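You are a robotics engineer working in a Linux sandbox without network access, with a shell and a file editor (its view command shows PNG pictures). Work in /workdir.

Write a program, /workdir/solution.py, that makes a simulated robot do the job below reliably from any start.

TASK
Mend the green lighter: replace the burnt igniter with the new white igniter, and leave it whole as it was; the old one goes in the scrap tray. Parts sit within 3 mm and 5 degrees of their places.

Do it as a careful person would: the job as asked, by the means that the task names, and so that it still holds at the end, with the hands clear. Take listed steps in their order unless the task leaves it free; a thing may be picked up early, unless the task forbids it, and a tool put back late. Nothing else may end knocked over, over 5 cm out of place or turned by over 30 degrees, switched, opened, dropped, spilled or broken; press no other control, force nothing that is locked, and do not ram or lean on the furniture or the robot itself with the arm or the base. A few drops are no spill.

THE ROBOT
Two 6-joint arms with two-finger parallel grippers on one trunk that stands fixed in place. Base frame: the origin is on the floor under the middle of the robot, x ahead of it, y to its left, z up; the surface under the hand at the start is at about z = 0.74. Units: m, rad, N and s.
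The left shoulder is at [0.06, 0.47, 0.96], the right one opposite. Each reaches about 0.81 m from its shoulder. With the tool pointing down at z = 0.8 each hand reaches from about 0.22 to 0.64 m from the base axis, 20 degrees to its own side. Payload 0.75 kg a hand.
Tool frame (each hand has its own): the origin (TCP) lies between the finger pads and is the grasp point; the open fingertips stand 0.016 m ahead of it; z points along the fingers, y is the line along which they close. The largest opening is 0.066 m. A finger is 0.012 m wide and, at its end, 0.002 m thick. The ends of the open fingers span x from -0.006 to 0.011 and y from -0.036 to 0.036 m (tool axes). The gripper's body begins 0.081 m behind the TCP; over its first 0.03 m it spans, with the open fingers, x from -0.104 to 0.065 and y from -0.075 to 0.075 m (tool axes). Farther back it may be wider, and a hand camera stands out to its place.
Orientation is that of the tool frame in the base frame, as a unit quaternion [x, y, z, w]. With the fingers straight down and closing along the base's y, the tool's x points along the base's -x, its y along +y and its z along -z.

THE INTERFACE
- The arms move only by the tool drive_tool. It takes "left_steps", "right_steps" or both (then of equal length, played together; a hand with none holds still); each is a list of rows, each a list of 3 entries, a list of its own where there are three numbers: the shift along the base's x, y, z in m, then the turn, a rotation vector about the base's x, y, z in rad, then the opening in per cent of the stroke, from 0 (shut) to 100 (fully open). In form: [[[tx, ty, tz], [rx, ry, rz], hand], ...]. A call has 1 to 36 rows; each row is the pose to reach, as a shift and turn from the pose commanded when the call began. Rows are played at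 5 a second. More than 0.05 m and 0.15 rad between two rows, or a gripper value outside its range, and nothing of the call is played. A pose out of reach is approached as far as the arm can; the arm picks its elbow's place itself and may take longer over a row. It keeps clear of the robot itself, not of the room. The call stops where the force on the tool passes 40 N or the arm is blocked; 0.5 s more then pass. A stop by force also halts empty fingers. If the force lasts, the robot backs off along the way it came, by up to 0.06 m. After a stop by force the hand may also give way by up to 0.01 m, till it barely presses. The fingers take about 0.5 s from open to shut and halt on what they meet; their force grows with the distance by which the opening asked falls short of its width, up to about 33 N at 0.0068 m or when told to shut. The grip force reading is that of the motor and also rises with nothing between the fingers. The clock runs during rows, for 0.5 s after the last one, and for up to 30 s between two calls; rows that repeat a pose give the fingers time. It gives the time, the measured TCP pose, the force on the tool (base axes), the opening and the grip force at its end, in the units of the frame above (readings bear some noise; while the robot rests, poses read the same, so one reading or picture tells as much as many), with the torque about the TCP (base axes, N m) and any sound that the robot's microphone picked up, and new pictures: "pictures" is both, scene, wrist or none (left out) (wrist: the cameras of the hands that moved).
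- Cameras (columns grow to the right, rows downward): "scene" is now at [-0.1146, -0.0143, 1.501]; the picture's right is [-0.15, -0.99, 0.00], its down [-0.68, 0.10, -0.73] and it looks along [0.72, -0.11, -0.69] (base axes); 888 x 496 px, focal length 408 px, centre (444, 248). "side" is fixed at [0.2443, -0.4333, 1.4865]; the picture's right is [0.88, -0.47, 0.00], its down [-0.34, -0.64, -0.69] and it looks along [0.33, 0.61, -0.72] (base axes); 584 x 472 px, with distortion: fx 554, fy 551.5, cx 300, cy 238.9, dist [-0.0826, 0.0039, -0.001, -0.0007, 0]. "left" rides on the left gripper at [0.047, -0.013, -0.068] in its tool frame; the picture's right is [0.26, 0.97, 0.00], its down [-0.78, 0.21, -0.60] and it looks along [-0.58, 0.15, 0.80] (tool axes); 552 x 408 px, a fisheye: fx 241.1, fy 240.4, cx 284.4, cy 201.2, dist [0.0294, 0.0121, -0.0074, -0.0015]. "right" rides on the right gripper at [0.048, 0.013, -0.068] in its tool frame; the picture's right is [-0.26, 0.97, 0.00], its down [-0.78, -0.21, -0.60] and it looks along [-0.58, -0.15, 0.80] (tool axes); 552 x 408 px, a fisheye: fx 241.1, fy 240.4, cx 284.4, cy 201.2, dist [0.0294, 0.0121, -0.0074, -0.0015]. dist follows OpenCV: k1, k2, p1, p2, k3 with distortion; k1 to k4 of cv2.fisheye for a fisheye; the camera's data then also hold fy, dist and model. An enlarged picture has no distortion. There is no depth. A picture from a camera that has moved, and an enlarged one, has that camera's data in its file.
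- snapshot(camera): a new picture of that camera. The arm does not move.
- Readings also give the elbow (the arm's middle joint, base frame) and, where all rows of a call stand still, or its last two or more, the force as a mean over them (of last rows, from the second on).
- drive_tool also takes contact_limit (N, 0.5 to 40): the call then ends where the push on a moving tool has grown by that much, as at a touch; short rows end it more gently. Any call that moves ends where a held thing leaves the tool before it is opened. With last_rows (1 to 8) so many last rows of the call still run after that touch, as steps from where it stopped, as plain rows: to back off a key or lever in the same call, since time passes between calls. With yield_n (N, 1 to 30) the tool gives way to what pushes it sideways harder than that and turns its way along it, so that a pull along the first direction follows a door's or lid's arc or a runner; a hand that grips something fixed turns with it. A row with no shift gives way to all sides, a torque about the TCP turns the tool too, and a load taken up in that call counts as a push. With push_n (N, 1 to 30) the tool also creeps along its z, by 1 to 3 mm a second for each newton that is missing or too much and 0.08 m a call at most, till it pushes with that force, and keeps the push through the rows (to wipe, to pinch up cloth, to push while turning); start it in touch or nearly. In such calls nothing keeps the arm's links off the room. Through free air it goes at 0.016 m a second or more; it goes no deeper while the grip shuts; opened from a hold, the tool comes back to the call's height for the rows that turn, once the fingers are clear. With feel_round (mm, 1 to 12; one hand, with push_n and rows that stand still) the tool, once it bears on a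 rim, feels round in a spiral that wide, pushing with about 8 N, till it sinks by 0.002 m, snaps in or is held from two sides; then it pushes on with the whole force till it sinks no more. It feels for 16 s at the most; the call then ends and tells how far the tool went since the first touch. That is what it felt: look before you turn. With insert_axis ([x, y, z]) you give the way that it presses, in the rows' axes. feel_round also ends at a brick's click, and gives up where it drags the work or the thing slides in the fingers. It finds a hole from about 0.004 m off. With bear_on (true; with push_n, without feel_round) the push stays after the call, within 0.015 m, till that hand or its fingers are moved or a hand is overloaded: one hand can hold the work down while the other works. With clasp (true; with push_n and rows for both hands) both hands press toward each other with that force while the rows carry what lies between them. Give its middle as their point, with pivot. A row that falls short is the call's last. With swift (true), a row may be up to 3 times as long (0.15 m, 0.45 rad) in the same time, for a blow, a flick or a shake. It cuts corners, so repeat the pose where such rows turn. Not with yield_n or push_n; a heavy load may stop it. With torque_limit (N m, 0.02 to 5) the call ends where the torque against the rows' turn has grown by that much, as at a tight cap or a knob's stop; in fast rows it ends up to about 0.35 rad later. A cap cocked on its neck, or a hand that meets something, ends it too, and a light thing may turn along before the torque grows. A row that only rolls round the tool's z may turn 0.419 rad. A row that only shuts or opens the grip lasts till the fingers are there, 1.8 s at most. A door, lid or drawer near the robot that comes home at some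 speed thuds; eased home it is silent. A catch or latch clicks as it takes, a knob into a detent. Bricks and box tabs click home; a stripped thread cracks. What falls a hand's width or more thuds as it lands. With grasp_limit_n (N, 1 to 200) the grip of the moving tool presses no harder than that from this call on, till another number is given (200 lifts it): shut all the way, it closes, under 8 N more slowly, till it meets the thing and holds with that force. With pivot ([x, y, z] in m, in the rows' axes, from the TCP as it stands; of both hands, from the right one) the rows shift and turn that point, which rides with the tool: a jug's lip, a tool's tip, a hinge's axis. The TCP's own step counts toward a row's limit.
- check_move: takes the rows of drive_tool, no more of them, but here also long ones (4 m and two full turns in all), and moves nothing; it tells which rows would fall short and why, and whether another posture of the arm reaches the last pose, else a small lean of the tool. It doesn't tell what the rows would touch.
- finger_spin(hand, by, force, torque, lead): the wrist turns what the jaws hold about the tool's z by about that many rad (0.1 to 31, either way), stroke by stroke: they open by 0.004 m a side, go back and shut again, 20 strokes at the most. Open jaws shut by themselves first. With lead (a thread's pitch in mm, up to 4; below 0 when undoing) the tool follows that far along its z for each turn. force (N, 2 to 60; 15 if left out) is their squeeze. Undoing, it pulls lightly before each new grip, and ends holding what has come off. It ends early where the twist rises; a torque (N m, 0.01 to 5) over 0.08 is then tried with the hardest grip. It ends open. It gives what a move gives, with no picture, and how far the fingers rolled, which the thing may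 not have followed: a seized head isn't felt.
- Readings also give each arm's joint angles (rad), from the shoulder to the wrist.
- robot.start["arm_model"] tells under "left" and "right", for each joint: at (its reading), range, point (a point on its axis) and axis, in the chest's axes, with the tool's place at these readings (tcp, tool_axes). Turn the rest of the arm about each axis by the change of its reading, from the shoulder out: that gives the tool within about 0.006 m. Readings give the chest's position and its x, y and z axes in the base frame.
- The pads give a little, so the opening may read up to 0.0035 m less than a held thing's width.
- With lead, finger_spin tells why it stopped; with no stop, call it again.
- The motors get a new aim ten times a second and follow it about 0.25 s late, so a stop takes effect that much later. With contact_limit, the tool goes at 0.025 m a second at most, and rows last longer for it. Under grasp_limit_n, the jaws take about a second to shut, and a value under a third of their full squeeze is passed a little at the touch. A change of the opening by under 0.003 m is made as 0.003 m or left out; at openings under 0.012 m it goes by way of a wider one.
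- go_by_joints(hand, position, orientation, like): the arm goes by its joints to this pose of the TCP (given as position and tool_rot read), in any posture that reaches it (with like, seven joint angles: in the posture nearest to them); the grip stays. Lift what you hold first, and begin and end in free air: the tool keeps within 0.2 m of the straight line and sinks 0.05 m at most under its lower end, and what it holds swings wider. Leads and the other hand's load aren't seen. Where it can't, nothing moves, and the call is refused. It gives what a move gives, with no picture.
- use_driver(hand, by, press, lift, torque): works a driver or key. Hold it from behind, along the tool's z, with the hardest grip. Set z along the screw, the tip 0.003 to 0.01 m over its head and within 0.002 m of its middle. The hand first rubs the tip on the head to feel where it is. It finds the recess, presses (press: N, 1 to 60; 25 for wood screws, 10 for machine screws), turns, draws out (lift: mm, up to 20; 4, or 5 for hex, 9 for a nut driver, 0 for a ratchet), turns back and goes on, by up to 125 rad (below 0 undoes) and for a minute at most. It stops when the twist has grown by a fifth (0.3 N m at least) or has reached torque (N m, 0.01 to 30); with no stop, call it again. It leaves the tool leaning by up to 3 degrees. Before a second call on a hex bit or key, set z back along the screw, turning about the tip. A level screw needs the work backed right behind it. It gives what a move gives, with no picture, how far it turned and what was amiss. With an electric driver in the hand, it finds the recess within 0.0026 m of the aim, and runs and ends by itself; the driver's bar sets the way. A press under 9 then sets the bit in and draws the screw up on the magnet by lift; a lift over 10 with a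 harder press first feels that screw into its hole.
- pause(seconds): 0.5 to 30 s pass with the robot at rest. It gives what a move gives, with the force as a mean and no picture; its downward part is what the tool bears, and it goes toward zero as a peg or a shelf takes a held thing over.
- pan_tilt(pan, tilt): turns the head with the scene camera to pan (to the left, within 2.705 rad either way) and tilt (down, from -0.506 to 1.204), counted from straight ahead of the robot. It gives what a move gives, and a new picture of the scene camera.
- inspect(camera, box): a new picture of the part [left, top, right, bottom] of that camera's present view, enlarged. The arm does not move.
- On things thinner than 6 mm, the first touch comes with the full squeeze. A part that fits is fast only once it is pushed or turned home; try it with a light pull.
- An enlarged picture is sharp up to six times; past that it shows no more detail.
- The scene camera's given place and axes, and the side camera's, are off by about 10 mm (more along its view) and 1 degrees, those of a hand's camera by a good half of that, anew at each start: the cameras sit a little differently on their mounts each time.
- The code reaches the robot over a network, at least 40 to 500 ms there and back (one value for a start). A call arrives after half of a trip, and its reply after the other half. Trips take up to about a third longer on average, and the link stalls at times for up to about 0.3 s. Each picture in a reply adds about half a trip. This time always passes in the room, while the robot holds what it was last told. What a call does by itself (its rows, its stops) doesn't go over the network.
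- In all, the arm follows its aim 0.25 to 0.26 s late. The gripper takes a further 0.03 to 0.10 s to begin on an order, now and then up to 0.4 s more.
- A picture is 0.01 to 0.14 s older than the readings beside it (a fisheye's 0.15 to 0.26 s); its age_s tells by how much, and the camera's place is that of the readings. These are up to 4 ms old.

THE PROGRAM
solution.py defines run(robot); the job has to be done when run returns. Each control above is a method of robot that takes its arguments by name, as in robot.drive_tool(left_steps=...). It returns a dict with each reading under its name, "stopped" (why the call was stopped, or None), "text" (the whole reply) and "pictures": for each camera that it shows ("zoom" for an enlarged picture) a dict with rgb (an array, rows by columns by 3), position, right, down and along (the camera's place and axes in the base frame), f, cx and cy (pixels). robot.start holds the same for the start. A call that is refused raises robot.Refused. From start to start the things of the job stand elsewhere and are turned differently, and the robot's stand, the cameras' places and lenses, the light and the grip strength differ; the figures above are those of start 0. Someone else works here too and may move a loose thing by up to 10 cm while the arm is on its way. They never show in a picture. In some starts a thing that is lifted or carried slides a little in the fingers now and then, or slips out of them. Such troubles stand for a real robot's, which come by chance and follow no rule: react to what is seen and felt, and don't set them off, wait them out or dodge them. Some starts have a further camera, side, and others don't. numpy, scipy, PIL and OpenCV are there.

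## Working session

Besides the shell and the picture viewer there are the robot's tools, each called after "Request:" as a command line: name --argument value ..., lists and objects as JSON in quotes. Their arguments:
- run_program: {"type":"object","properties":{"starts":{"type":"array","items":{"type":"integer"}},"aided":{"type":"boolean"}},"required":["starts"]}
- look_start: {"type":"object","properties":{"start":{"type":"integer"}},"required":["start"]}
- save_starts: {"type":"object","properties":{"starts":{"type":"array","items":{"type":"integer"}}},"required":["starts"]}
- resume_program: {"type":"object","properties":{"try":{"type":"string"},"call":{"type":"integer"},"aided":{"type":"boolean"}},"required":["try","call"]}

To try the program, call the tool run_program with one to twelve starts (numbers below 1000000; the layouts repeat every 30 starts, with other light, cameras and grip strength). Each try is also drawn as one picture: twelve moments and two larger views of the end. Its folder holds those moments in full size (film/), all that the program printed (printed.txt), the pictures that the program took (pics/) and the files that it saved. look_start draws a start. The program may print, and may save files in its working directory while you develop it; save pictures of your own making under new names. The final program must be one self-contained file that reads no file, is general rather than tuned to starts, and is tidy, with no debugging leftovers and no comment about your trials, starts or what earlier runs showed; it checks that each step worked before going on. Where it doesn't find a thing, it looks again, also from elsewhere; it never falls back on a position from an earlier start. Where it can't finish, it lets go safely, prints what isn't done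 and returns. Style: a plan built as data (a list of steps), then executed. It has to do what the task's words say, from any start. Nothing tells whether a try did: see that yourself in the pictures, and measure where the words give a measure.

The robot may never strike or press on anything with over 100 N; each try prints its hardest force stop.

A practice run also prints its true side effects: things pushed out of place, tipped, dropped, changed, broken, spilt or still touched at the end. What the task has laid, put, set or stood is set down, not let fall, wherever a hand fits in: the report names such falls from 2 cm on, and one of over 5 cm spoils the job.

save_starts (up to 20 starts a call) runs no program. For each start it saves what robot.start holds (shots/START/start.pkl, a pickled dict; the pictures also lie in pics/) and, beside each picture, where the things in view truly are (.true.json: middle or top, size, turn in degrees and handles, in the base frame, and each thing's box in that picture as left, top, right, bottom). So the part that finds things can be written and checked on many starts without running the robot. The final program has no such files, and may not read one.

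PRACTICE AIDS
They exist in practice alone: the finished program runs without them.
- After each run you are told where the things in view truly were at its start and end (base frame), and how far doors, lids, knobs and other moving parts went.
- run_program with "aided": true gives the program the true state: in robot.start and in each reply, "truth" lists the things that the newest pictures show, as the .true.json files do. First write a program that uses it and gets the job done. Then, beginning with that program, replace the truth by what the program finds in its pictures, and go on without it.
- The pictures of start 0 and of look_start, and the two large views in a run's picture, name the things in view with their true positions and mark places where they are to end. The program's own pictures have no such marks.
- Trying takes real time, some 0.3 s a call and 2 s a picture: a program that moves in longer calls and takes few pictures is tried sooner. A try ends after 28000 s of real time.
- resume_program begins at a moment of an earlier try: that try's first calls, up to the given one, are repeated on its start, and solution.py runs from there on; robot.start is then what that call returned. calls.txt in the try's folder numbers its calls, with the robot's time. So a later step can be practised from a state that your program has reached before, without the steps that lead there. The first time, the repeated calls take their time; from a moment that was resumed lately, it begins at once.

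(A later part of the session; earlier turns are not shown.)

```bash
cd /workdir && cat src/f_job.py
```

```text
# ---------------------------------------------------------------- the job

# Where the fingertips take a thing, in its frame; how thick it is there; how far the jaws open for it. In mm.
Grip = namedtuple("Grip", "point width opening")
OVER_BARREL = Grip((BARREL_X, -44, BARREL_TOP + 6), 0, 5)
IGNITER_GRIP, IGNITER_SEAT = Grip((0, 0, 8), 10.7, 22), at(6.0, 63.5, 9)
HEADING, LEAN = {"left": -90, "right": 90}, 24
REST = {"left": at(330, 340, 900, pointing(-90, LEAN)), "right": at(330, -300, 900, pointing(90, LEAN))}
HOVER, CRUISE_Z, MOST_EFFORT = 0.05, BOARD_Z + 0.034, 33
AIMS = [at(x, y, 0) for x, y in ((0, 0), (0, 0), (-0.7, 0), (0.7, 0), (0, -0.7), (0, 0.7))]


class Job:
    """The robot's skills. Each can be run again after a failure, and goes on from how things then lie."""

    def __init__(self, robot):
        self.link = Link(robot)
        self.left, self.right = self.arms = self.link.arms
        self.board = Part("board", BOARD)
        self.tray = Part("scrap tray", TRAY)
        self.lighter = Part("lighter", COVER, Grip((-0.6, 52, 7), 48.5, 66))
        self.collar = Part("collar", COLLAR, Grip((0, 0, 8), 23.5, 41), 0, at(BARREL_X, COLLAR_ON, 0))
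        self.cover = Part("cover", COVER, Grip((1.8, 22, 18.5), 50, 66), SEAM, Pose())
        self.trigger = Part("trigger", TRIGGER, Grip((2.45, 31, 16.5), 29.8, 41), 6, Pose())
        self.burnt = Part("burnt igniter", BURNT, IGNITER_GRIP, 0, IGNITER_SEAT)
        self.new = Part("new igniter", NEW, IGNITER_GRIP, 0, IGNITER_SEAT, NEW_FROM_AFAR)
        self.parts = [self.board, self.tray, self.lighter, self.collar, self.cover, self.trigger, self.burnt, self.new]
        self.tracker = Tracker(self.arms, self.parts)
        for part in (self.collar, self.cover, self.trigger, self.burnt):
            self.seat(part)
        self.bench, self.home, self.grips = None, None, {}

    # ------------------------------------------------------------ seeing

    def floor(self, point):
        """The height of the surface under a point."""
        for part, half, z in ((self.tray, (0.042, 0.047), BOARD_Z + TRAY_FLOOR), (self.board, (0.13, 0.32), BOARD_Z)):
            if part.frame and np.all(np.abs(part.pose.inv()(point)[:2]) < half):
                return z
        return TABLE_Z

    def floor_under(self, part, pose):
        return BOARD_Z if part in (self.board, self.tray) else self.floor(pose(part.middle))

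    def lay(self, part, pose, **doubt):
        self.tracker.lay(part, pose, self.floor_under(part, pose), **doubt)

    def seat(self, part):
        part.frame, part.bearer = part.seat, self.lighter

    def lose(self, part):
        part.fallen = True
        self.lay(part, part.pose)

    def snapshot(self, arm):
        return Picture(self.link.call("snapshot", camera=arm.hand)["pictures"][arm.hand])

    def view(self, arm, picture, part):
        """The picture without what the fingers, and other parts in them, hide of this part."""
        picture.pose = arm.pose @ arm.mount
        loads = [other.body for other in self.parts if other.bearer is arm and other is not part]
        return picture.without(*self.left.fingers, *self.right.fingers, *loads)

    def refit(self, arm, picture, part):
        """Corrects the pose of a part that is about where it is thought to be; says whether it is."""
        view = self.view(arm, picture, part)
        for shift, reach, least in ((0.0015, 4, 0.7), (0.004, 11, 0.6), (0.008, 24, 0.6)):
            self.tracker.loosen(part, shift)
            if self.tracker.fit(arm, view, part, reach, least):
                return True
        return False

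    def look(self, arm, *parts):
        picture = self.snapshot(arm)
        for part in parts:
            if not self.refit(arm, picture, part):
                raise Trouble(f"the {part.name} isn't where it should be")
        self.tracker.fit(arm, self.view(arm, picture, self.board), self.board, 6, 0.6)

    def seek(self, picture, part, centre, radius, height=0.0):
        """Where the part lies in a picture, `height` above the surface; or None."""
        shape = part.shape if picture.fisheye else part.from_afar or part.shape
        floor, pose = self.floor_under(part, Pose(centre - part.middle)), None
        for _ in range(2):
            score, pose = picture.seek(shape, np.r_[centre[:2], floor + height - part.foot], radius)
            if floor == self.floor_under(part, pose):
                break
            floor = self.floor_under(part, pose)
        self.score = score
        return pose if score > 0.45 else None

    def alone_in(self, picture, part):
        """The picture without the other known things that could be taken for this part."""
        others = [other for other in self.parts[2:] if other is not part and other.frame and not other.bearer]
        return picture.without(*(other.body for other in others))

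    def find(self, arm, part):
        """Seeks a lying part all round its last place, a fallen one also on the other things; says if it was found."""
        picture, before = self.snapshot(arm), part.pose
        self.tracker.fit(arm, self.view(arm, picture, self.board), self.board, 11, 0.6)
        view = self.view(arm, picture, part)
        for sight, height in [(self.alone_in(view, part), 0.0)] + [(view, 0.011)] * part.fallen:
            pose = self.seek(sight, part, before(part.middle), 0.125, height)
            if pose:
                self.tracker.lay(part, pose, pose.p[2] + part.foot)
                if part is self.tray or self.refit(arm, picture, part):
                    return True
                self.lay(part, before)
        return False

    def search(self, parts, centre, radius):
        """Seeks lying parts with the head's camera."""
        for arm in self.arms[::-1]:
            self.rest(arm)
        for pan in (0.0, 0.4, -0.4):
            picture = Picture(self.link.call("pan_tilt", pan=pan, tilt=0.85)["pictures"]["scene"])
            for part in list(parts):
                pose = self.seek(picture, part, centre, radius)
                if pose:
                    self.lay(part, pose, shift=0.03, turn=0.04)
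                    parts = [other for other in parts if other is not part]
            if not parts:
                return
        raise Trouble(f"the {parts[0].name} can't be found")

    def locate(self, arm, part):
        """Finds a lying part: from near by, from farther off, and at last with the head's camera."""
        side = 1 if arm is self.left else -1
        for attempt in range(2):
            for x, y, z in ((0, 35, 90), (-20, 60, 160), (-70, 0, 160), (-40, 130, 200)):
                arm.move(at(x, side * y, z, REST[arm.hand].R).shifted(part.pose(part.middle)),
                         None if arm in self.grips else STROKE)
                if self.find(arm, part):
                    return
            if attempt == 0:
                self.search([part], part.pose(part.middle), 0.2)
        raise Trouble(f"the {part.name} can't be made out")

    # ------------------------------------------------------------ handling

    def load(self, arm):
        return next((part for part in self.parts if part.bearer is arm), None)

    def rest(self, arm):
        if np.linalg.norm(arm.pose.p - REST[arm.hand].p) > 0.04:
            arm.move(REST[arm.hand])

    def alone(self, hand):
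        """This hand's arm, once the other is out of its way."""
        arm, other = self.arms if hand == "left" else self.arms[::-1]
        self.rest(other)
        return arm

    def grasp(self, arm, part, grip):
        """The fingertips' pose for a grip, in the part's frame: the usual one, or else one within reach."""
        turned = abs(part.pose.yaw) > np.pi / 2
        for lean in (LEAN, 35, 12, 0):
            pose = at(*grip.point, pointing(HEADING[arm.hand] + 180 * turned, lean))
            if all(arm.joints_for((part.pose @ pose).raised(z), arm.q) is not None for z in (0, HOVER)):
                return pose
        raise Trouble(f"the {part.name} is out of reach")

    def holds(self, arm):
        return arm in self.grips and abs(arm.width - self.grips[arm].width * MM) < 3 * MM

    def approach(self, arm, part, grip):
        """Brings the open fingertips to a grip; a part that sits in the lighter is aimed at by the lighter's outline."""
        guide, grasp = part.bearer or part, self.grasp(arm, part, grip)
        for height in (HOVER, 0.026):
            arm.move((part.pose @ grasp).raised(height), grip.opening * MM)
            self.look(arm, guide)
        for _ in range(4):
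            for height in (0.013, 0.004, 0.0):
                arm.move((part.pose @ grasp).raised(height))
            self.look(arm, guide)
            miss = part.pose.inv()(arm.pose.p) - grasp.p
            if np.all(np.abs(miss) < np.array([1.8, 2.5, 1.2]) * MM):
                break
        if np.linalg.norm(miss) > 5 * MM:
            raise Trouble(f"the {arm.hand} hand doesn't get to the {part.name}")

    def take(self, arm, part):
        self.approach(arm, part, part.grip)
        arm.jaws(0.0)
        self.grips[arm] = part.grip
        if not self.holds(arm):
            raise Trouble(f"the {part.name} isn't between the jaws")

    def carry(self, arm, pose, free=True):
        """Moves so that the part in the hand comes to this pose."""
        part = self.load(arm)
        arm.move(pose @ part.frame.inv(), free=free)
        if not self.holds(arm):
            raise Trouble(f"the {part.name} slipped out of the fingers")

    def cruising(self, part, pose):
        return pose.raised(CRUISE_Z - part.foot - pose.p[2])

    def lift(self, arm):
        part = self.load(arm)
        start = part.pose
        if start.p[2] + part.foot < CRUISE_Z - 0.012:
            for height in (0.004, 0.012):
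                self.carry(arm, start.raised(height), free=False)
            self.carry(arm, self.cruising(part, start))

    def pick(self, arm, part):
        if part.bearer is not arm:
            self.locate(arm, part.bearer or part)
            self.take(arm, part)
            self.tracker.hold(part, arm)
            self.look(arm, part)
        self.lift(arm)

    def let_go(self, arm, opening):
        """Opens the jaws and rises from what they held."""
        self.grips.pop(arm, None)
        arm.jaws(opening * MM)
        start = arm.pose
        arm.move(start.raised(0.012), free=False)
        for _ in range(3):
            arm.move(start.raised(max(0.02, CRUISE_Z + 0.008 - start.p[2])))
            if arm.pose.p[2] > CRUISE_Z:
                break

    def lower(self, arm, place):
        """Sets the part in the hand down flat at a place, and lets go."""
        part = self.load(arm)
        pose = Pose.flat(*place.p[:2], self.floor_under(part, place) - part.foot, place.yaw)
        for height in (0.014, 0.005):
            self.carry(arm, pose.raised(height))
        for depth in (0.0015, 0.004, 0.007):
            self.carry(arm, pose.raised(-depth), free=False)
            if part.pose.p[2] > pose.p[2] - depth + 0.0012:
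                break
        self.lay(part, part.pose)
        self.let_go(arm, part.grip.opening)

    def free_place(self, part):
        """A place for the part near the bench, clear of all else and well away from the robot's own body."""
        if part is self.lighter:
            return self.bench
        others = [other for other in self.parts if other is not part and not other.held]
        taken = cKDTree(np.vstack([other.body[:, :2] for other in others]))
        outline, side = points_of(part.shape) - part.middle, 1 if part.bearer is self.left else -1
        spots = [(x, side * y, 0) for x in np.arange(0.37, 0.52, 0.005) for y in np.arange(0.05, 0.35, 0.01)]
        room = lambda spot: min(taken.query((outline + spot)[:, :2])[0].min(), 0.024)
        return Pose(max(spots, key=lambda spot: room(spot) - 0.01 * spot[0] - 0.003 * abs(spot[1])) - part.middle)

    def set_down(self, arm, place):
        part = self.load(arm)
        self.carry(arm, self.cruising(part, place))
        self.look(arm, part)
        self.lower(arm, place)

    def strain(self, sense, sound):
        """The right hand pushes the collar along the barrel ever harder, and the left holds against it."""
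        start, axis = self.collar_y(), sense * self.lighter.pose.R[:, 1]
        for force in range(4, 46, 2):
            self.left.push(-force * axis)
            self.right.push(force * axis)
            moved = sense * (self.collar_y() - start)
            if self.link.heard(sound) or moved > 20 or max(self.left.effort, self.right.effort) > MOST_EFFORT:
                break
        self.force = force
        self.left.push(np.zeros(3))

    def slide_collar(self, places):
        for y in places:
            self.carry(self.right, self.lighter.pose @ at(BARREL_X, y, 0.7), free=y < -50)

    def collar_y(self, pose=None):
        """How far along the lighter the collar sits, in mm."""
        return self.lighter.pose.inv()((pose or self.collar.pose).p)[1] / MM

    def hold_by_both_ends(self):
        left, right, collar = self.alone("left"), self.right, self.collar
        self.locate(left, self.lighter)
        self.take(left, self.lighter)
        if not collar.bearer:
            right.move(self.lighter.pose @ at(BARREL_X, -35, 65, REST["right"].R))
            self.look(right, self.lighter)
            right.move(self.lighter.pose @ at(BARREL_X, self.collar_y() - 25, 75, REST["right"].R), STROKE)
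            pose = self.seek(self.view(right, self.snapshot(right), collar), collar, collar.pose.p, 0.06)
            if not pose:
                raise Trouble("the collar can't be made out")
            self.lay(collar, self.lighter.pose @ at(BARREL_X, self.collar_y(pose), 0))
        self.take(right, collar)
        self.tracker.hold(self.lighter, left)
        self.tracker.hold(collar, right)
        self.look(left, self.lighter)

    def release_both_ends(self):
        for arm, part in ((self.right, self.collar), (self.left, self.lighter)):
            self.lay(part, part.pose)
            self.let_go(arm, part.grip.opening)

    def regroup(self):
        """After a failure: sets down what the hands hold, and takes them clear of the work."""
        if self.collar.held:
            self.release_both_ends()
        for arm in self.arms[::-1]:
            part = self.load(arm)
            if part and self.holds(arm):
                self.lift(arm)
                place = self.free_place(part)
                self.carry(arm, self.cruising(part, place))
                self.lower(arm, place)
            else:
                if part:
                    self.lose(part)
                if arm in self.grips or arm.pose.p[2] < CRUISE_Z:
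                    self.let_go(arm, min(66, arm.width / MM + 12))

    # ------------------------------------------------------------ the steps

    def survey(self):
        """Finds the things, and how the hand cameras and the arms' readings are off."""
        things = [self.board, self.tray, self.lighter, self.new]
        self.search(things, np.array([0.48, 0.05, 0]), 0.35)
        for part in things[1:]:
            part.attach(self.board, part.pose)
        for hand, side in (("right", -1), ("left", 1)):
            arm = self.alone(hand)
            for offset, reach in (((-0.12, 0.18 * side, 0.19), 48), ((-0.10, 0.12 * side, 0.11), 24)):
                arm.move(Pose(self.board.pose.p + offset, REST[hand].R), STROKE)
                picture = self.snapshot(arm)
                arm.mount = find_mount(picture, hand, arm.width) or arm.mount
                if not self.tracker.fit(arm, self.view(arm, picture, self.board), self.board, reach, 0.5):
                    raise Trouble("the board can't be made out")
            if arm.mount is MOUNT[hand]:
                raise Trouble(f"the {hand} camera doesn't show the fingers")
        for part in things[1:]:
            self.lay(part, part.pose, shift=0.01)
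        edge = self.board.body[:, 0].min()
        self.bench = Pose.flat(min(0.36, edge - 0.065), -0.04, TABLE_Z, 0)

    def fetch_lighter(self):
        arm = self.alone("left")
        self.locate(arm, self.lighter)
        self.take(arm, self.lighter)
        self.home = self.home or self.lighter.pose
        self.tracker.hold(self.lighter, arm)
        self.look(arm, self.lighter)
        self.lift(arm)
        self.set_down(arm, self.bench)
        self.look(arm, self.lighter)
        self.lighter.shape = COVER + BARREL

    def pull_collar(self):
        if not self.link.heard("pop"):
            self.seat(self.collar)
        self.hold_by_both_ends()
        if not self.link.heard("pop"):
            self.strain(-1, "pop")
        if not self.link.heard("pop") and self.collar_y() > COLLAR_ON - 15:
            raise Trouble("the collar doesn't come off")
        self.slide_collar([y for y in (-70, -100, COLLAR_OFF) if y < self.collar_y()])
        self.release_both_ends()
        if self.collar_y() > COLLAR_OFF + 15:
            raise Trouble("the collar doesn't slide along the barrel")

    def pull_cover(self, loose):
        """The right fingertips press on the barrel and the left hand pulls up, ever harder, till the cover is loose."""
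        self.right.move(self.right.pose.raised(-0.006), free=False)
        self.right.push(-10 * UP)
        for force in range(4, 22, 2):
            if self.right.effort < MOST_EFFORT - 3:
                self.right.push(-min(6 + 1.6 * force, 27) * UP)
            if not self.pins_barrel():
                break
            self.left.push(force * UP)
            self.force = force
            if loose():
                return
        self.left.relax()

    def pins_barrel(self):
        return abs(self.right.pose.p[2] - self.lighter.pose.p[2] - BARREL_TOP * MM) < 5 * MM

    def pry_cover(self):
        left, right, cover = self.alone("left"), self.right, self.cover
        if cover.bearer is not self.lighter:
            return
        self.locate(left, self.lighter)
        self.take(left, cover)
        self.approach(right, self.lighter, OVER_BARREL)
        in_hand, height = left.pose.inv() @ cover.pose, left.pose.p[2]
        loose = lambda: self.link.heard("pop") or self.pins_barrel() and left.pose.p[2] > height + 0.025
        trouble = attempt(self.pull_cover, loose)
        if not loose():
            raise Trouble(trouble or "the cover doesn't come off")
        cover.attach(left, left.pose @ in_hand)
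        self.tracker.hold(cover, left)
        self.lighter.shape = SHELL + BARREL
        self.carry(left, self.cruising(cover, self.lighter.pose))
        self.let_go(right, OVER_BARREL.opening)

    def put_aside(self, hand, name):
        arm, part = self.alone(hand), getattr(self, name)
        self.pick(arm, part)
        self.set_down(arm, self.free_place(part))
        self.look(arm, part)

    def scrap(self, hand, name):
        arm, part = self.alone(hand), getattr(self, name)
        self.pick(arm, part)
        self.locate(arm, self.tray)
        spot = Pose.flat(*self.tray.pose.p, 0)
        self.carry(arm, self.cruising(part, spot))
        self.lower(arm, spot)
        self.look(arm, part)
        if self.floor_under(part, part.pose) != self.floor(self.tray.pose.p):
            raise Trouble(f"the {part.name} isn't in the tray")

    def insert(self, arm, part, entry, slack, aside=None):
        """Lowers the part in the hand into its seat and lets go.

        The seat begins `entry` mm above its place, and the part is in when it seems less than `slack` mm
        above it. A part that would hide the lighter is held `aside` for the look.
        """
        seat = lambda: self.lighter.pose @ part.seat
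        miss = lambda goal: goal.inv()(part.pose(part.middle)) - part.middle
        sights = [part] if aside else [part, self.lighter]
        for aim in AIMS:
            over = lambda height: seat() @ aim @ at(0, 0, height)
            self.carry(arm, self.cruising(part, seat() @ aside if aside else seat()))
            self.look(arm, part, self.lighter)
            if aside:
                self.carry(arm, self.cruising(part, seat()))
            self.carry(arm, over(entry + 11))
            self.look(arm, *sights)
            for _ in range(5):
                self.carry(arm, over(entry + 2))
                if np.linalg.norm(miss(over(0))[:2]) < 0.8 * MM:
                    break
                self.carry(arm, over(entry + 7))
            self.carry(arm, over(-1.5), free=False)
            self.tracker.loosen(part, 0.006)
            self.look(arm, *sights)
            self.miss = miss(seat()), seat().inv() @ part.pose
            if self.link.heard("snap") or np.all(np.abs(miss(seat())) < np.array([1.6, 1.6, slack]) * MM):
                self.seat(part)
                return self.let_go(arm, part.grip.opening)
            self.lift(arm)
        raise Trouble(f"the {part.name} doesn't go into its seat")

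    def fit(self, hand, name, entry, slack):
        arm, part = self.alone(hand), getattr(self, name)
        self.pick(arm, part)
        self.locate(arm, self.lighter)
        self.insert(arm, part, entry, slack)
        picture = self.snapshot(arm)
        self.tracker.lay(part, part.pose, part.pose.p[2] + part.foot)
        seen = self.refit(arm, picture, self.lighter) and self.refit(arm, picture, part)
        off = (self.lighter.pose @ part.seat).inv() @ part.pose
        self.off = off
        if not seen or np.linalg.norm(off.p) > 2.5 * MM or off.angle > np.radians(4):
            self.lose(part)
            raise Trouble(f"the {part.name} doesn't lie in its seat")
        self.seat(part)

    def close_cover(self):
        arm, cover = self.alone("left"), self.cover
        if not self.link.heard("snap"):
            if not cover.fallen:
                self.locate(arm, self.lighter)
            self.pick(arm, cover)
            self.lighter.shape = SHELL + BARREL
            self.insert(arm, cover, 9, 2.6, at(62, 25, 0))
        self.seat(cover)
        self.lighter.shape = COVER + BARREL
        if not self.link.heard("snap"):
            self.press_cover(arm)

    def press_cover(self, arm):
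        top = lambda: self.lighter.pose @ at(-2, 60, HEIGHT, pointing(HEADING[arm.hand], 0))
        arm.move(top().raised(0.025), 0.016)
        self.look(arm, self.lighter)
        for height in (0.008, 0.003):
            arm.move(top().raised(height))
        arm.move(top(), free=False)
        for force in range(4, 26, 2):
            arm.push(-force * UP)
            if self.link.heard("snap"):
                break
        self.force = force
        self.let_go(arm, 16)
        if not self.link.heard("snap"):
            raise Trouble("the cover doesn't snap shut")

    def push_collar(self):
        if not self.link.heard("snap"):
            self.hold_by_both_ends()
            self.slide_collar([y for y in (-80, -55, -48, -42, -37, -33) if y > self.collar_y()])
            if not self.link.heard("snap"):
                self.strain(1, "snap")
            self.release_both_ends()
        if not self.link.heard("snap"):
            raise Trouble("the collar doesn't snap on")
        self.seat(self.collar)
        self.lighter.shape = COVER

    def return_lighter(self):
        arm = self.alone("left")
        self.pick(arm, self.lighter)
        self.set_down(arm, self.home)
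        self.look(arm, self.lighter)
        off = self.home.inv() @ self.lighter.pose
        if np.linalg.norm(off.p) > 0.01 or off.angle > np.radians(5):
            raise Trouble("the lighter isn't back in its place")

    def withdraw(self):
        for arm in self.arms:
            self.rest(arm)


# Each step: what it does, the skill, and the skill's arguments.
PLAN = [
    ("find the things", Job.survey),
    ("lay the lighter where both hands reach it", Job.fetch_lighter),
    ("pull the collar off the case", Job.pull_collar),
    ("pry the cover off", Job.pry_cover),
    ("put the cover aside", Job.put_aside, "left", "cover"),
    ("take the trigger out", Job.put_aside, "right", "trigger"),
    ("put the burnt igniter in the scrap tray", Job.scrap, "right", "burnt"),
    ("fit the new igniter", Job.fit, "left", "new", 4, 2.3),
    ("fit the trigger", Job.fit, "right", "trigger", 6, 4.5),
    ("close the cover", Job.close_cover),
    ("push the collar home", Job.push_collar),
    ("put the lighter back", Job.return_lighter),
    ("take the hands clear", Job.withdraw),
]
ATTEMPTS = 6


def attempt(action, *arguments):
    """Runs an action; gives what went wrong, or None."""
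    try:
        action(*arguments)
    except Trouble as trouble:
        return str(trouble)


def run(robot):
    job = Job(robot)
    for number, (title, skill, *arguments) in enumerate(PLAN):
        job.link.sounds.clear()
        for _ in range(ATTEMPTS):
            trouble = attempt(skill, job, *arguments)
            if not trouble:
                break
            print(f"Trouble at '{title}': {trouble}.")
            any(not attempt(job.regroup) for _ in range(3))
        else:
            attempt(job.withdraw)
            print("Not done:", "; ".join(step[0] for step in PLAN[number:]))
            return
    print("The lighter is mended.")
```

```bash
cd /workdir && cat src/a_geo.py src/b_pic.py src/c_shapes.py
```

```text
"""Mends the green lighter: collar, cover and trigger off, igniter changed, all put back.

The joints are soft and their readings are off by degrees, so every move is aimed by the hand
cameras: outlines of the parts are fitted to the pictures, and one filter keeps track of the
parts and of the arms' errors. The job itself is the list PLAN at the end.
"""
import copy
from collections import namedtuple

import cv2
import numpy as np
from scipy.interpolate import CubicSpline
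from scipy.linalg import block_diag
from scipy.ndimage import map_coordinates
from scipy.spatial import cKDTree
from scipy.spatial.transform import Rotation

MM = 0.001
UP = np.array([0.0, 0.0, 1.0])
HANDS = ("left", "right")


class Trouble(Exception):
    """Something didn't go as it should."""


# ---------------------------------------------------------------- geometry

def rot(vector):
    return Rotation.from_rotvec(vector).as_matrix()


def rotvec(matrix):
    return Rotation.from_matrix(matrix).as_rotvec()


def unit(v):
    return v / (np.linalg.norm(v, axis=-1, keepdims=True) + 1e-12)


class Pose:
    """A rigid frame: origin p and axes R."""

    def __init__(self, p=(0, 0, 0), R=None):
        self.p = np.array(p, float)
        self.R = np.eye(3) if R is None else np.array(R, float)

    @staticmethod
    def flat(x, y, z, yaw):
        return Pose((x, y, z), rot(UP * yaw))

    def __matmul__(self, other):
        return Pose(self.p + self.R @ other.p, self.R @ other.R)

    def __call__(self, points):
        return np.asarray(points, float) @ self.R.T + self.p

    def inv(self):
        return Pose(-self.R.T @ self.p, self.R.T)

    def shifted(self, shift):
        return Pose(self.p + shift, self.R)

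    def nudged(self, twist):
        return Pose(self.p + twist[:3], rot(twist[3:]) @ self.R)

    def twist_to(self, other):
        return np.r_[other.p - self.p, rotvec(other.R @ self.R.T)]

    def raised(self, height):
        return self.shifted(UP * height)

    @property
    def yaw(self):
        return np.arctan2(-self.R[0, 1], self.R[1, 1])

    @property
    def angle(self):
        return np.linalg.norm(rotvec(self.R))


def at(x, y, z, R=None):
    """A pose given in mm."""
    return Pose(np.array([x, y, z]) * MM, R)


def pointing(heading, lean):
    """Tool axes: fingers down, camera on the side of `heading`, fingertips leaning that way; in degrees."""
    return Rotation.from_euler("ZYX", [heading, -lean, 180], degrees=True).as_matrix()


class Chain:
    """Kinematics of one arm, from the robot's own arm model."""
    JOINTS = [0, 1, 3, 4, 5, 6]

    def __init__(self, model, chest):
        self.rest = np.array(model["at"])[self.JOINTS]
        self.range = np.array(model["range"])[self.JOINTS]
        self.points = np.array(model["point"])[self.JOINTS] + chest
        self.axes = unit(np.array(model["axis"])[self.JOINTS])
        axes = Rotation.from_matrix(np.array(model["tool_axes"]).T).as_matrix()
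        self.tool = Pose(np.array(model["tcp"]) + chest, axes)

    def forward(self, q):
        """The TCP's pose and its Jacobian."""
        link, axes, points = Pose(), [], []
        for point, axis, R in zip(self.points, self.axes, rot(self.axes * (q - self.rest)[:, None])):
            axes.append(link.R @ axis)
            points.append(link(point))
            link = link @ Pose(point - R @ point, R)
        tcp = link @ self.tool
        return tcp, np.vstack([np.cross(axes, tcp.p - points).T, np.transpose(axes)])

    def inverse(self, tcp, q):
        for _ in range(50):
            here, J = self.forward(q)
            miss = here.twist_to(tcp)
            if np.abs(miss).max() < 1e-6:
                break
            step = np.linalg.solve(J.T @ J + 1e-6 * np.eye(6), J.T @ miss)
            q = q + step / max(1.0, np.abs(step).max() / 0.3)
        return q


# ---------------------------------------------------------------- pictures

def sample(image, uv):
    return map_coordinates(image, [uv[..., 1], uv[..., 0]], order=1, mode="nearest")


class Edges:
    """Edge points of a thing, in its own frame.

    Each point is a ring of candidates, of which the outermost one makes the outline from a given
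    view. Seen from the camera, the picture's `channel` is higher to the left of the direction `along`.
    Faint edges are used where they show, but aren't missed where they don't.
    """

    def __init__(self, channel, rings, along, faint=False):
        self.channel, self.rings, self.along, self.faint = channel, rings, along, faint

    def fainter(self):
        return Edges(self.channel, self.rings, self.along, True)

    @staticmethod
    def of_wall(channel, line, along, profile):
        """A wall over a line in the plane, with a profile of (inset, height); in mm."""
        inward = along[:, ::-1] * [-1, 1]
        inset, height = np.transpose(profile)
        xy = line[:, None] + inward[:, None] * inset[:, None]
        rings = np.concatenate([xy, np.broadcast_to(height[:, None], xy[..., :1].shape)], -1)
        return Edges(channel, rings * MM, np.c_[along, np.zeros(len(along))])

    @staticmethod
    def curved(channel, knots, profile, step):
        knots = np.array(knots, float)
        length = np.r_[0, np.cumsum(np.linalg.norm(np.diff(knots, axis=0), axis=1))]
        curve, places = CubicSpline(length, knots, bc_type="natural"), np.arange(step / 2, length[-1], step)
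        return Edges.of_wall(channel, curve(places), unit(curve(places, 1)), profile)

    @staticmethod
    def straight(channel, corners, profile, step):
        line, along = [], []
        for a, b in zip(np.array(corners[:-1], float), np.array(corners[1:], float)):
            n = max(2, int(np.linalg.norm(b - a) / step))
            line += [a + (b - a) * (i + 1) / (n + 1) for i in range(n)]
            along += [unit(b - a)] * n
        return Edges.of_wall(channel, np.array(line), np.array(along), profile)

    def outline(self, pose, eye):
        """The outline's points and directions, for a thing at `pose` seen from `eye`."""
        rings, along = pose(self.rings), self.along @ pose.R.T
        sight = unit(rings - eye)
        outward = np.cross(sight.mean(1), along)
        return rings[np.arange(len(rings)), np.einsum("nkc,nc->nk", sight, outward).argmax(1)], along


def points_of(shape):
    return np.vstack([edges.rings.reshape(-1, 3) for edges in shape])


class Picture:
    """One picture with its camera; `pose` may be replaced by a better one."""

    def __init__(self, data):
        axes = np.stack([data["right"], data["down"], data["along"]], 1)
        self.pose = Pose(data["position"], Rotation.from_matrix(axes).as_matrix())
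        self.focal = np.array([data["f"], data.get("fy", data["f"])])
        self.centre = np.array([data["cx"], data["cy"]]) - 0.5
        self.fisheye = tuple(data["dist"]) if data.get("model") == "fisheye" else ()
        self.rgb = cv2.GaussianBlur(np.asarray(data["rgb"], np.float32), (0, 0), 0.7)
        self.clear = np.zeros(self.rgb.shape[:2], np.uint8)
        self.clear[3:-3, 3:-3] = 1
        if self.fisheye:
            v, u = np.indices(self.clear.shape)
            self.clear[np.hypot(u - self.centre[0], v - self.centre[1]) > 1.09 * self.focal[0]] = 0
        r, g, b = self.rgb.transpose(2, 0, 1)
        light, green = r + g + b, (g - 0.6 * r - 0.4 * b) / 6
        self.channels = {
            "green": green,
            "red": -green,
            "brass": (r - b) / 12,
            "gleam": (r - b) / 12 + light / 50,
            "cool": (b - r) / (light + 30) / 0.02,
            "light": light / 25,
            "dark": -light / 25,
        }

    def _stretch(self, angle):
        return 1 + sum(k * angle ** (2 * i + 2) for i, k in enumerate(self.fisheye))

    def project(self, points):
        X = (np.asarray(points) - self.pose.p) @ self.pose.R
        if not self.fisheye:
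            return X[..., :2] / np.maximum(X[..., 2:], 1e-3) * self.focal + self.centre
        radius = np.hypot(X[..., 0], X[..., 1]) + 1e-12
        angle = np.minimum(np.arctan2(radius, X[..., 2]), 1.5)
        return X[..., :2] * (angle * self._stretch(angle) / radius)[..., None] * self.focal + self.centre

    def without(self, *bodies):
        """The same picture, with what lies behind these bodies (sets of points) marked as hidden."""
        view = copy.copy(self)
        view.clear = self.clear.copy()
        for points in bodies:
            hull = cv2.convexHull(np.round(self.project(points)).astype(np.int32))
            cv2.fillConvexPoly(view.clear, hull, 0)
            cv2.polylines(view.clear, [hull], True, 0, 4)
        return view

    def measure(self, edges, pose, reach):
        """Seeks the edges of a thing at `pose` within `reach` pixels.

        Gives, for each edge point in view: its place, the pixels per metre by which it would move
        across the edge, the pixels by which the picture's edge is off, and whether there is one.
        """
        points, along = edges.outline(pose, self.pose.p)
        uv = self.project(points)
        seen = sample(self.clear, uv) > 0
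        points, along, uv = points[seen], along[seen], uv[seen]
        tangent = unit(self.project(points + 1e-4 * along) - uv)
        normal = tangent[:, ::-1] * [-1, 1]
        slope = np.stack([((self.project(points + 1e-5 * e) - uv) * normal).sum(1) / 1e-5 for e in np.eye(3)], 1)
        steps = np.arange(-reach - 1.5, reach + 1.51, 0.5)
        line = uv[:, None] + steps[:, None] * normal[:, None]
        profile = sum(sample(self.channels[edges.channel], line + k * tangent[:, None]) for k in (-1, 0, 1)) / 3
        fall = (profile[:, :-4] - profile[:, 4:]) * sample(self.clear, line[:, 2:-2])
        n, best = np.arange(len(uv)), fall[:, 1:-1].argmax(1) + 1
        before, peak, after = fall[n, best - 1], fall[n, best], fall[n, best + 1]
        fine = np.clip(0.5 * (before - after) / np.minimum(before - 2 * peak + after, -1e-9), -1, 1)
        return points, slope, steps[best + 2] + 0.5 * fine, (peak > 1) & (peak >= np.maximum(before, after))

    def seek(self, shape, centre, radius):
        """Where a thing lies flat within `radius` of `centre`, turned any way: (score up to 1, pose).

        The picture is redrawn as seen from above, and the outline is slid and turned over it.
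        """
        shape = [edges for edges in shape if not edges.faint]
        own = points_of(shape)
        middle = (own.min(0) + own.max(0)) / 2
        size = np.linalg.norm((own - middle)[:, :2], axis=1).max()
        centre = centre + UP * middle[2]
        cell = max(size / 45, 0.5 * np.linalg.norm(centre - self.pose.p) / self.focal[0], 0.8 * MM)
        half, span = int(1.3 * size / cell) + 2, int(radius / cell)
        steps = np.arange(-half - span, half + span + 1) * cell
        grid = centre + np.stack(np.meshgrid(steps, steps, [0.0], indexing="ij"), -1)[:, :, 0]
        uv = self.project(grid)
        clear = np.float32(cv2.erode(sample(self.clear, uv), np.ones((3, 3))))
        slopes = {}
        for name in {edges.channel for edges in shape}:
            slope = np.stack(np.gradient(cv2.GaussianBlur(sample(self.channels[name], uv), (0, 0), 1.1)), -1)
            slopes[name] = np.float32(slope * clear[..., None] / np.sqrt((slope ** 2).sum(-1, keepdims=True) + 0.36))
        count, best = sum(len(edges.rings) for edges in shape), (-1.0, None)
        for yaw in np.linspace(-np.pi, np.pi, int(3 * size / cell) + 8, endpoint=False):
            pose = Pose.flat(*centre, yaw) @ Pose(-middle)
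            needed = np.zeros((2 * half + 1, 2 * half + 1), np.float32)
            stencils = {name: np.zeros((*needed.shape, 2), np.float32) for name in slopes}
            for edges in shape:
                points, along = edges.outline(pose, self.pose.p)
                sight = points - self.pose.p
                points = self.pose.p + sight * (centre[2] - self.pose.p[2]) / sight[:, 2:]
                i, j = np.clip(np.round((points - centre)[:, :2] / cell).astype(int) + half, 0, 2 * half).T
                np.add.at(stencils[edges.channel], (i, j), along[:, 1::-1] * [-1, 1] / count)
                np.add.at(needed, (i, j), 1 / count)
            score = sum(cv2.matchTemplate(slopes[name], stencils[name], cv2.TM_CCORR) for name in slopes)
            score /= np.maximum(cv2.matchTemplate(clear, needed, cv2.TM_CCORR), 0.7)
            i, j = np.unravel_index(score.argmax(), score.shape)
            if score[i, j] > best[0]:
                best = (score[i, j], pose.shifted([(i - span) * cell, (j - span) * cell, 0]))
        return best


# ---------------------------------------------------------------- the things' shapes
# In mm. The lighter's y points to its tail, its x to the trigger's side, and z is counted from the
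# surface that it lies on; the cover and the trigger share its frame when they are in place.

def box(x, y, middle=0.0):
    return [(a, b + middle) for a, b in ((-x, -y), (x, -y), (x, y), (-x, y), (-x, -y))]


TABLE_Z, BOARD_Z, TRAY_FLOOR = 0.740, 0.751, 4 * MM
SEAM, HEIGHT, BARREL_X, BARREL_TOP = 13.0, 26.0, -6.8, 18.0
COLLAR_ON, COLLAR_OFF = -30.0, -122.0
OUTLINE = [(2.8, -17.3), (6.1, -14.3), (11.3, -11.4), (16.5, -8.3), (21.5, -3.1), (25.1, 4.2), (26.8, 14.0),
           (27.0, 24.0), (26.3, 34.0), (25.2, 44.0), (22.3, 64.0), (19.4, 84.0), (17.0, 104.0),
           (14.8, 124.0), (12.9, 133.8), (10.3, 140.6), (5.6, 144.7), (-2.0, 146.5), (-8.0, 146.8),
           (-15.0, 146.0), (-21.4, 143.5), (-25.0, 137.2), (-26.5, 128.0), (-26.9, 104.0), (-26.5, 84.0),
           (-25.8, 64.0), (-24.8, 44.0), (-23.5, 24.0), (-21.6, 4.1), (-20.0, -5.8), (-17.5, -18.3)]
RIM = [(0.08, 20.0), (0.14, 22.0), (0.42, 23.5), (0.95, 24.7), (1.85, 25.5), (3.0, 26.0)]
OCTAGON = [(7, 1), (0, 8), (0, 18), (7, 25)]
ROD = [(5 - 5 * np.cos(a), SEAM + 5 * np.sin(a)) for a in np.linspace(-1.5, 1.5, 21)]

BOARD = [Edges.straight("cool", box(128, 318), [(0, 0)], 5.0)]
TRAY = [Edges.straight("light", box(36, 41), [(0, 5)], 2.0), Edges.straight("dark", box(43, 48), [(0, 21)], 2.0)]
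COVER = [Edges.curved("green", OUTLINE, RIM, 2.0)]
SHELL = [Edges.curved("green", OUTLINE, [(0, SEAM - 1), (0, SEAM)], 2.0)]
BARREL = [Edges.straight("cool", [(BARREL_X + 5 * s, y) for y in (-104, -48)[::s]], ROD, 2.0).fainter()
          for s in (1, -1)]
COLLAR = [Edges.straight("dark", [(12 * s, y) for y in (-8, 12)[::s]], OCTAGON, 1.0) for s in (1, -1)] + [
    Edges.straight("dark", [(x * s, 13 * s) for x in xs], [(0, 7), (0, top)], 0.4)
    for s, wide, top in ((1, 11, 21), (-1, 9.5, 19)) for xs in ((wide, 5.5), (-5.5, -wide))]
TRIGGER = [Edges.straight("red", [(1.4, 41.6), (-12.9, 41.6), (-12.9, 2.1), (-6.85, 2.1), (-6.85, 19.2), (-1.2, 23.0),
                                  (4.9, 24.2), (12.55, 22.9), (17.9, 19.85), (17.9, 41.6), (10.5, 41.6), (10.5, 48.6),
                                  (1.4, 48.6), (1.4, 41.6)], [(0, 21)], 1.0)]
PLUNGER = Edges.straight("dark", [(-3.6, -12), (-3.6, -20.4), (3.6, -20.4), (3.6, -12)], [(0, 2.6), (0, 9.4)], 1.0)
NEW = [Edges.straight("gleam", [(5.5, 9.5), (5.5, 20.35), (-5.5, 20.35), (-5.5, 9.5)], [(0, 11.7)], 0.8),
       Edges.straight("light", [(-5.9, 5), (-5.9, -11), (5.9, -11), (5.9, 5)], [(0, 11.7)], 1.0),
       Edges.straight("brass", [(-5.5, 9), (5.5, 9)], [(0, 11.7)], 0.8).fainter(), PLUNGER]
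NEW_FROM_AFAR = [Edges.straight("brass", box(5.5, 5.7, 14.7), [(0, 1), (0, 11.7)], 0.8),
                 Edges.straight("dark", box(5.5, 5.7, 14.7), [(0, 1), (0, 11.7)], 1.6),
                 Edges.straight("light", box(5.9, 10, -1), [(0, 11.7)], 1.6),
                 Edges.straight("dark", box(3.6, 4.5, -16), [(0, 2.6), (0, 9.4)], 0.8)]
BURNT = [Edges.straight("dark", [(5.9, -11), (5.9, 20.5), (-5.9, 20.5), (-5.9, -11)], [(0, 0.5), (0, 11.5)], 1.0),
         Edges.straight("dark", [(-5.7, 8.8), (5.7, 8.8)], [(0, 11.7)], 0.8), PLUNGER.fainter()]

# The fingers, in the frame of their tips, and the hand cameras' usual poses in that frame; in m.
TIP, STROKE = at(2.5, 0, 16), 0.066
MOUNT = {"left": Pose((0.0450, -0.0126, -0.0836), rot([-0.5434, -0.4182, 1.2640])),
         "right": Pose((0.0451, 0.0126, -0.0835), rot([-0.4478, -0.5826, 1.7592]))}


def finger_section(width, side, up, bulge=0.0):
    """The four corners of one finger's cross-section, `up` metres from its tip."""
    inner, outer = width / 2 + 0.09 * up, width / 2 + 0.00156 + 0.451 * up + bulge
    front, back = 0.005 + 0.2 * up, -0.005 - 0.328 * up
    return np.array([[front, side * outer, -up], [front, side * inner, -up],
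                     [back, side * inner, -up], [back, side * outer, -up]])


def finger_edges(width):
    points, along = [], []
    for side in (-1, 1):
        end, root = finger_section(width, side, 0.0), finger_section(width, side, 0.03)
        for a, b in ((root[0], end[0]), (end[1], end[2]), (end[2], root[2])):
            n = int(np.linalg.norm(b - a) / 0.0012)
            points += [a + (b - a) * (i + 0.5) / n for i in range(1, n - 1)]
            along += [side * unit(b - a)] * (n - 2)
    return Edges("dark", np.array(points)[:, None], np.array(along))
```

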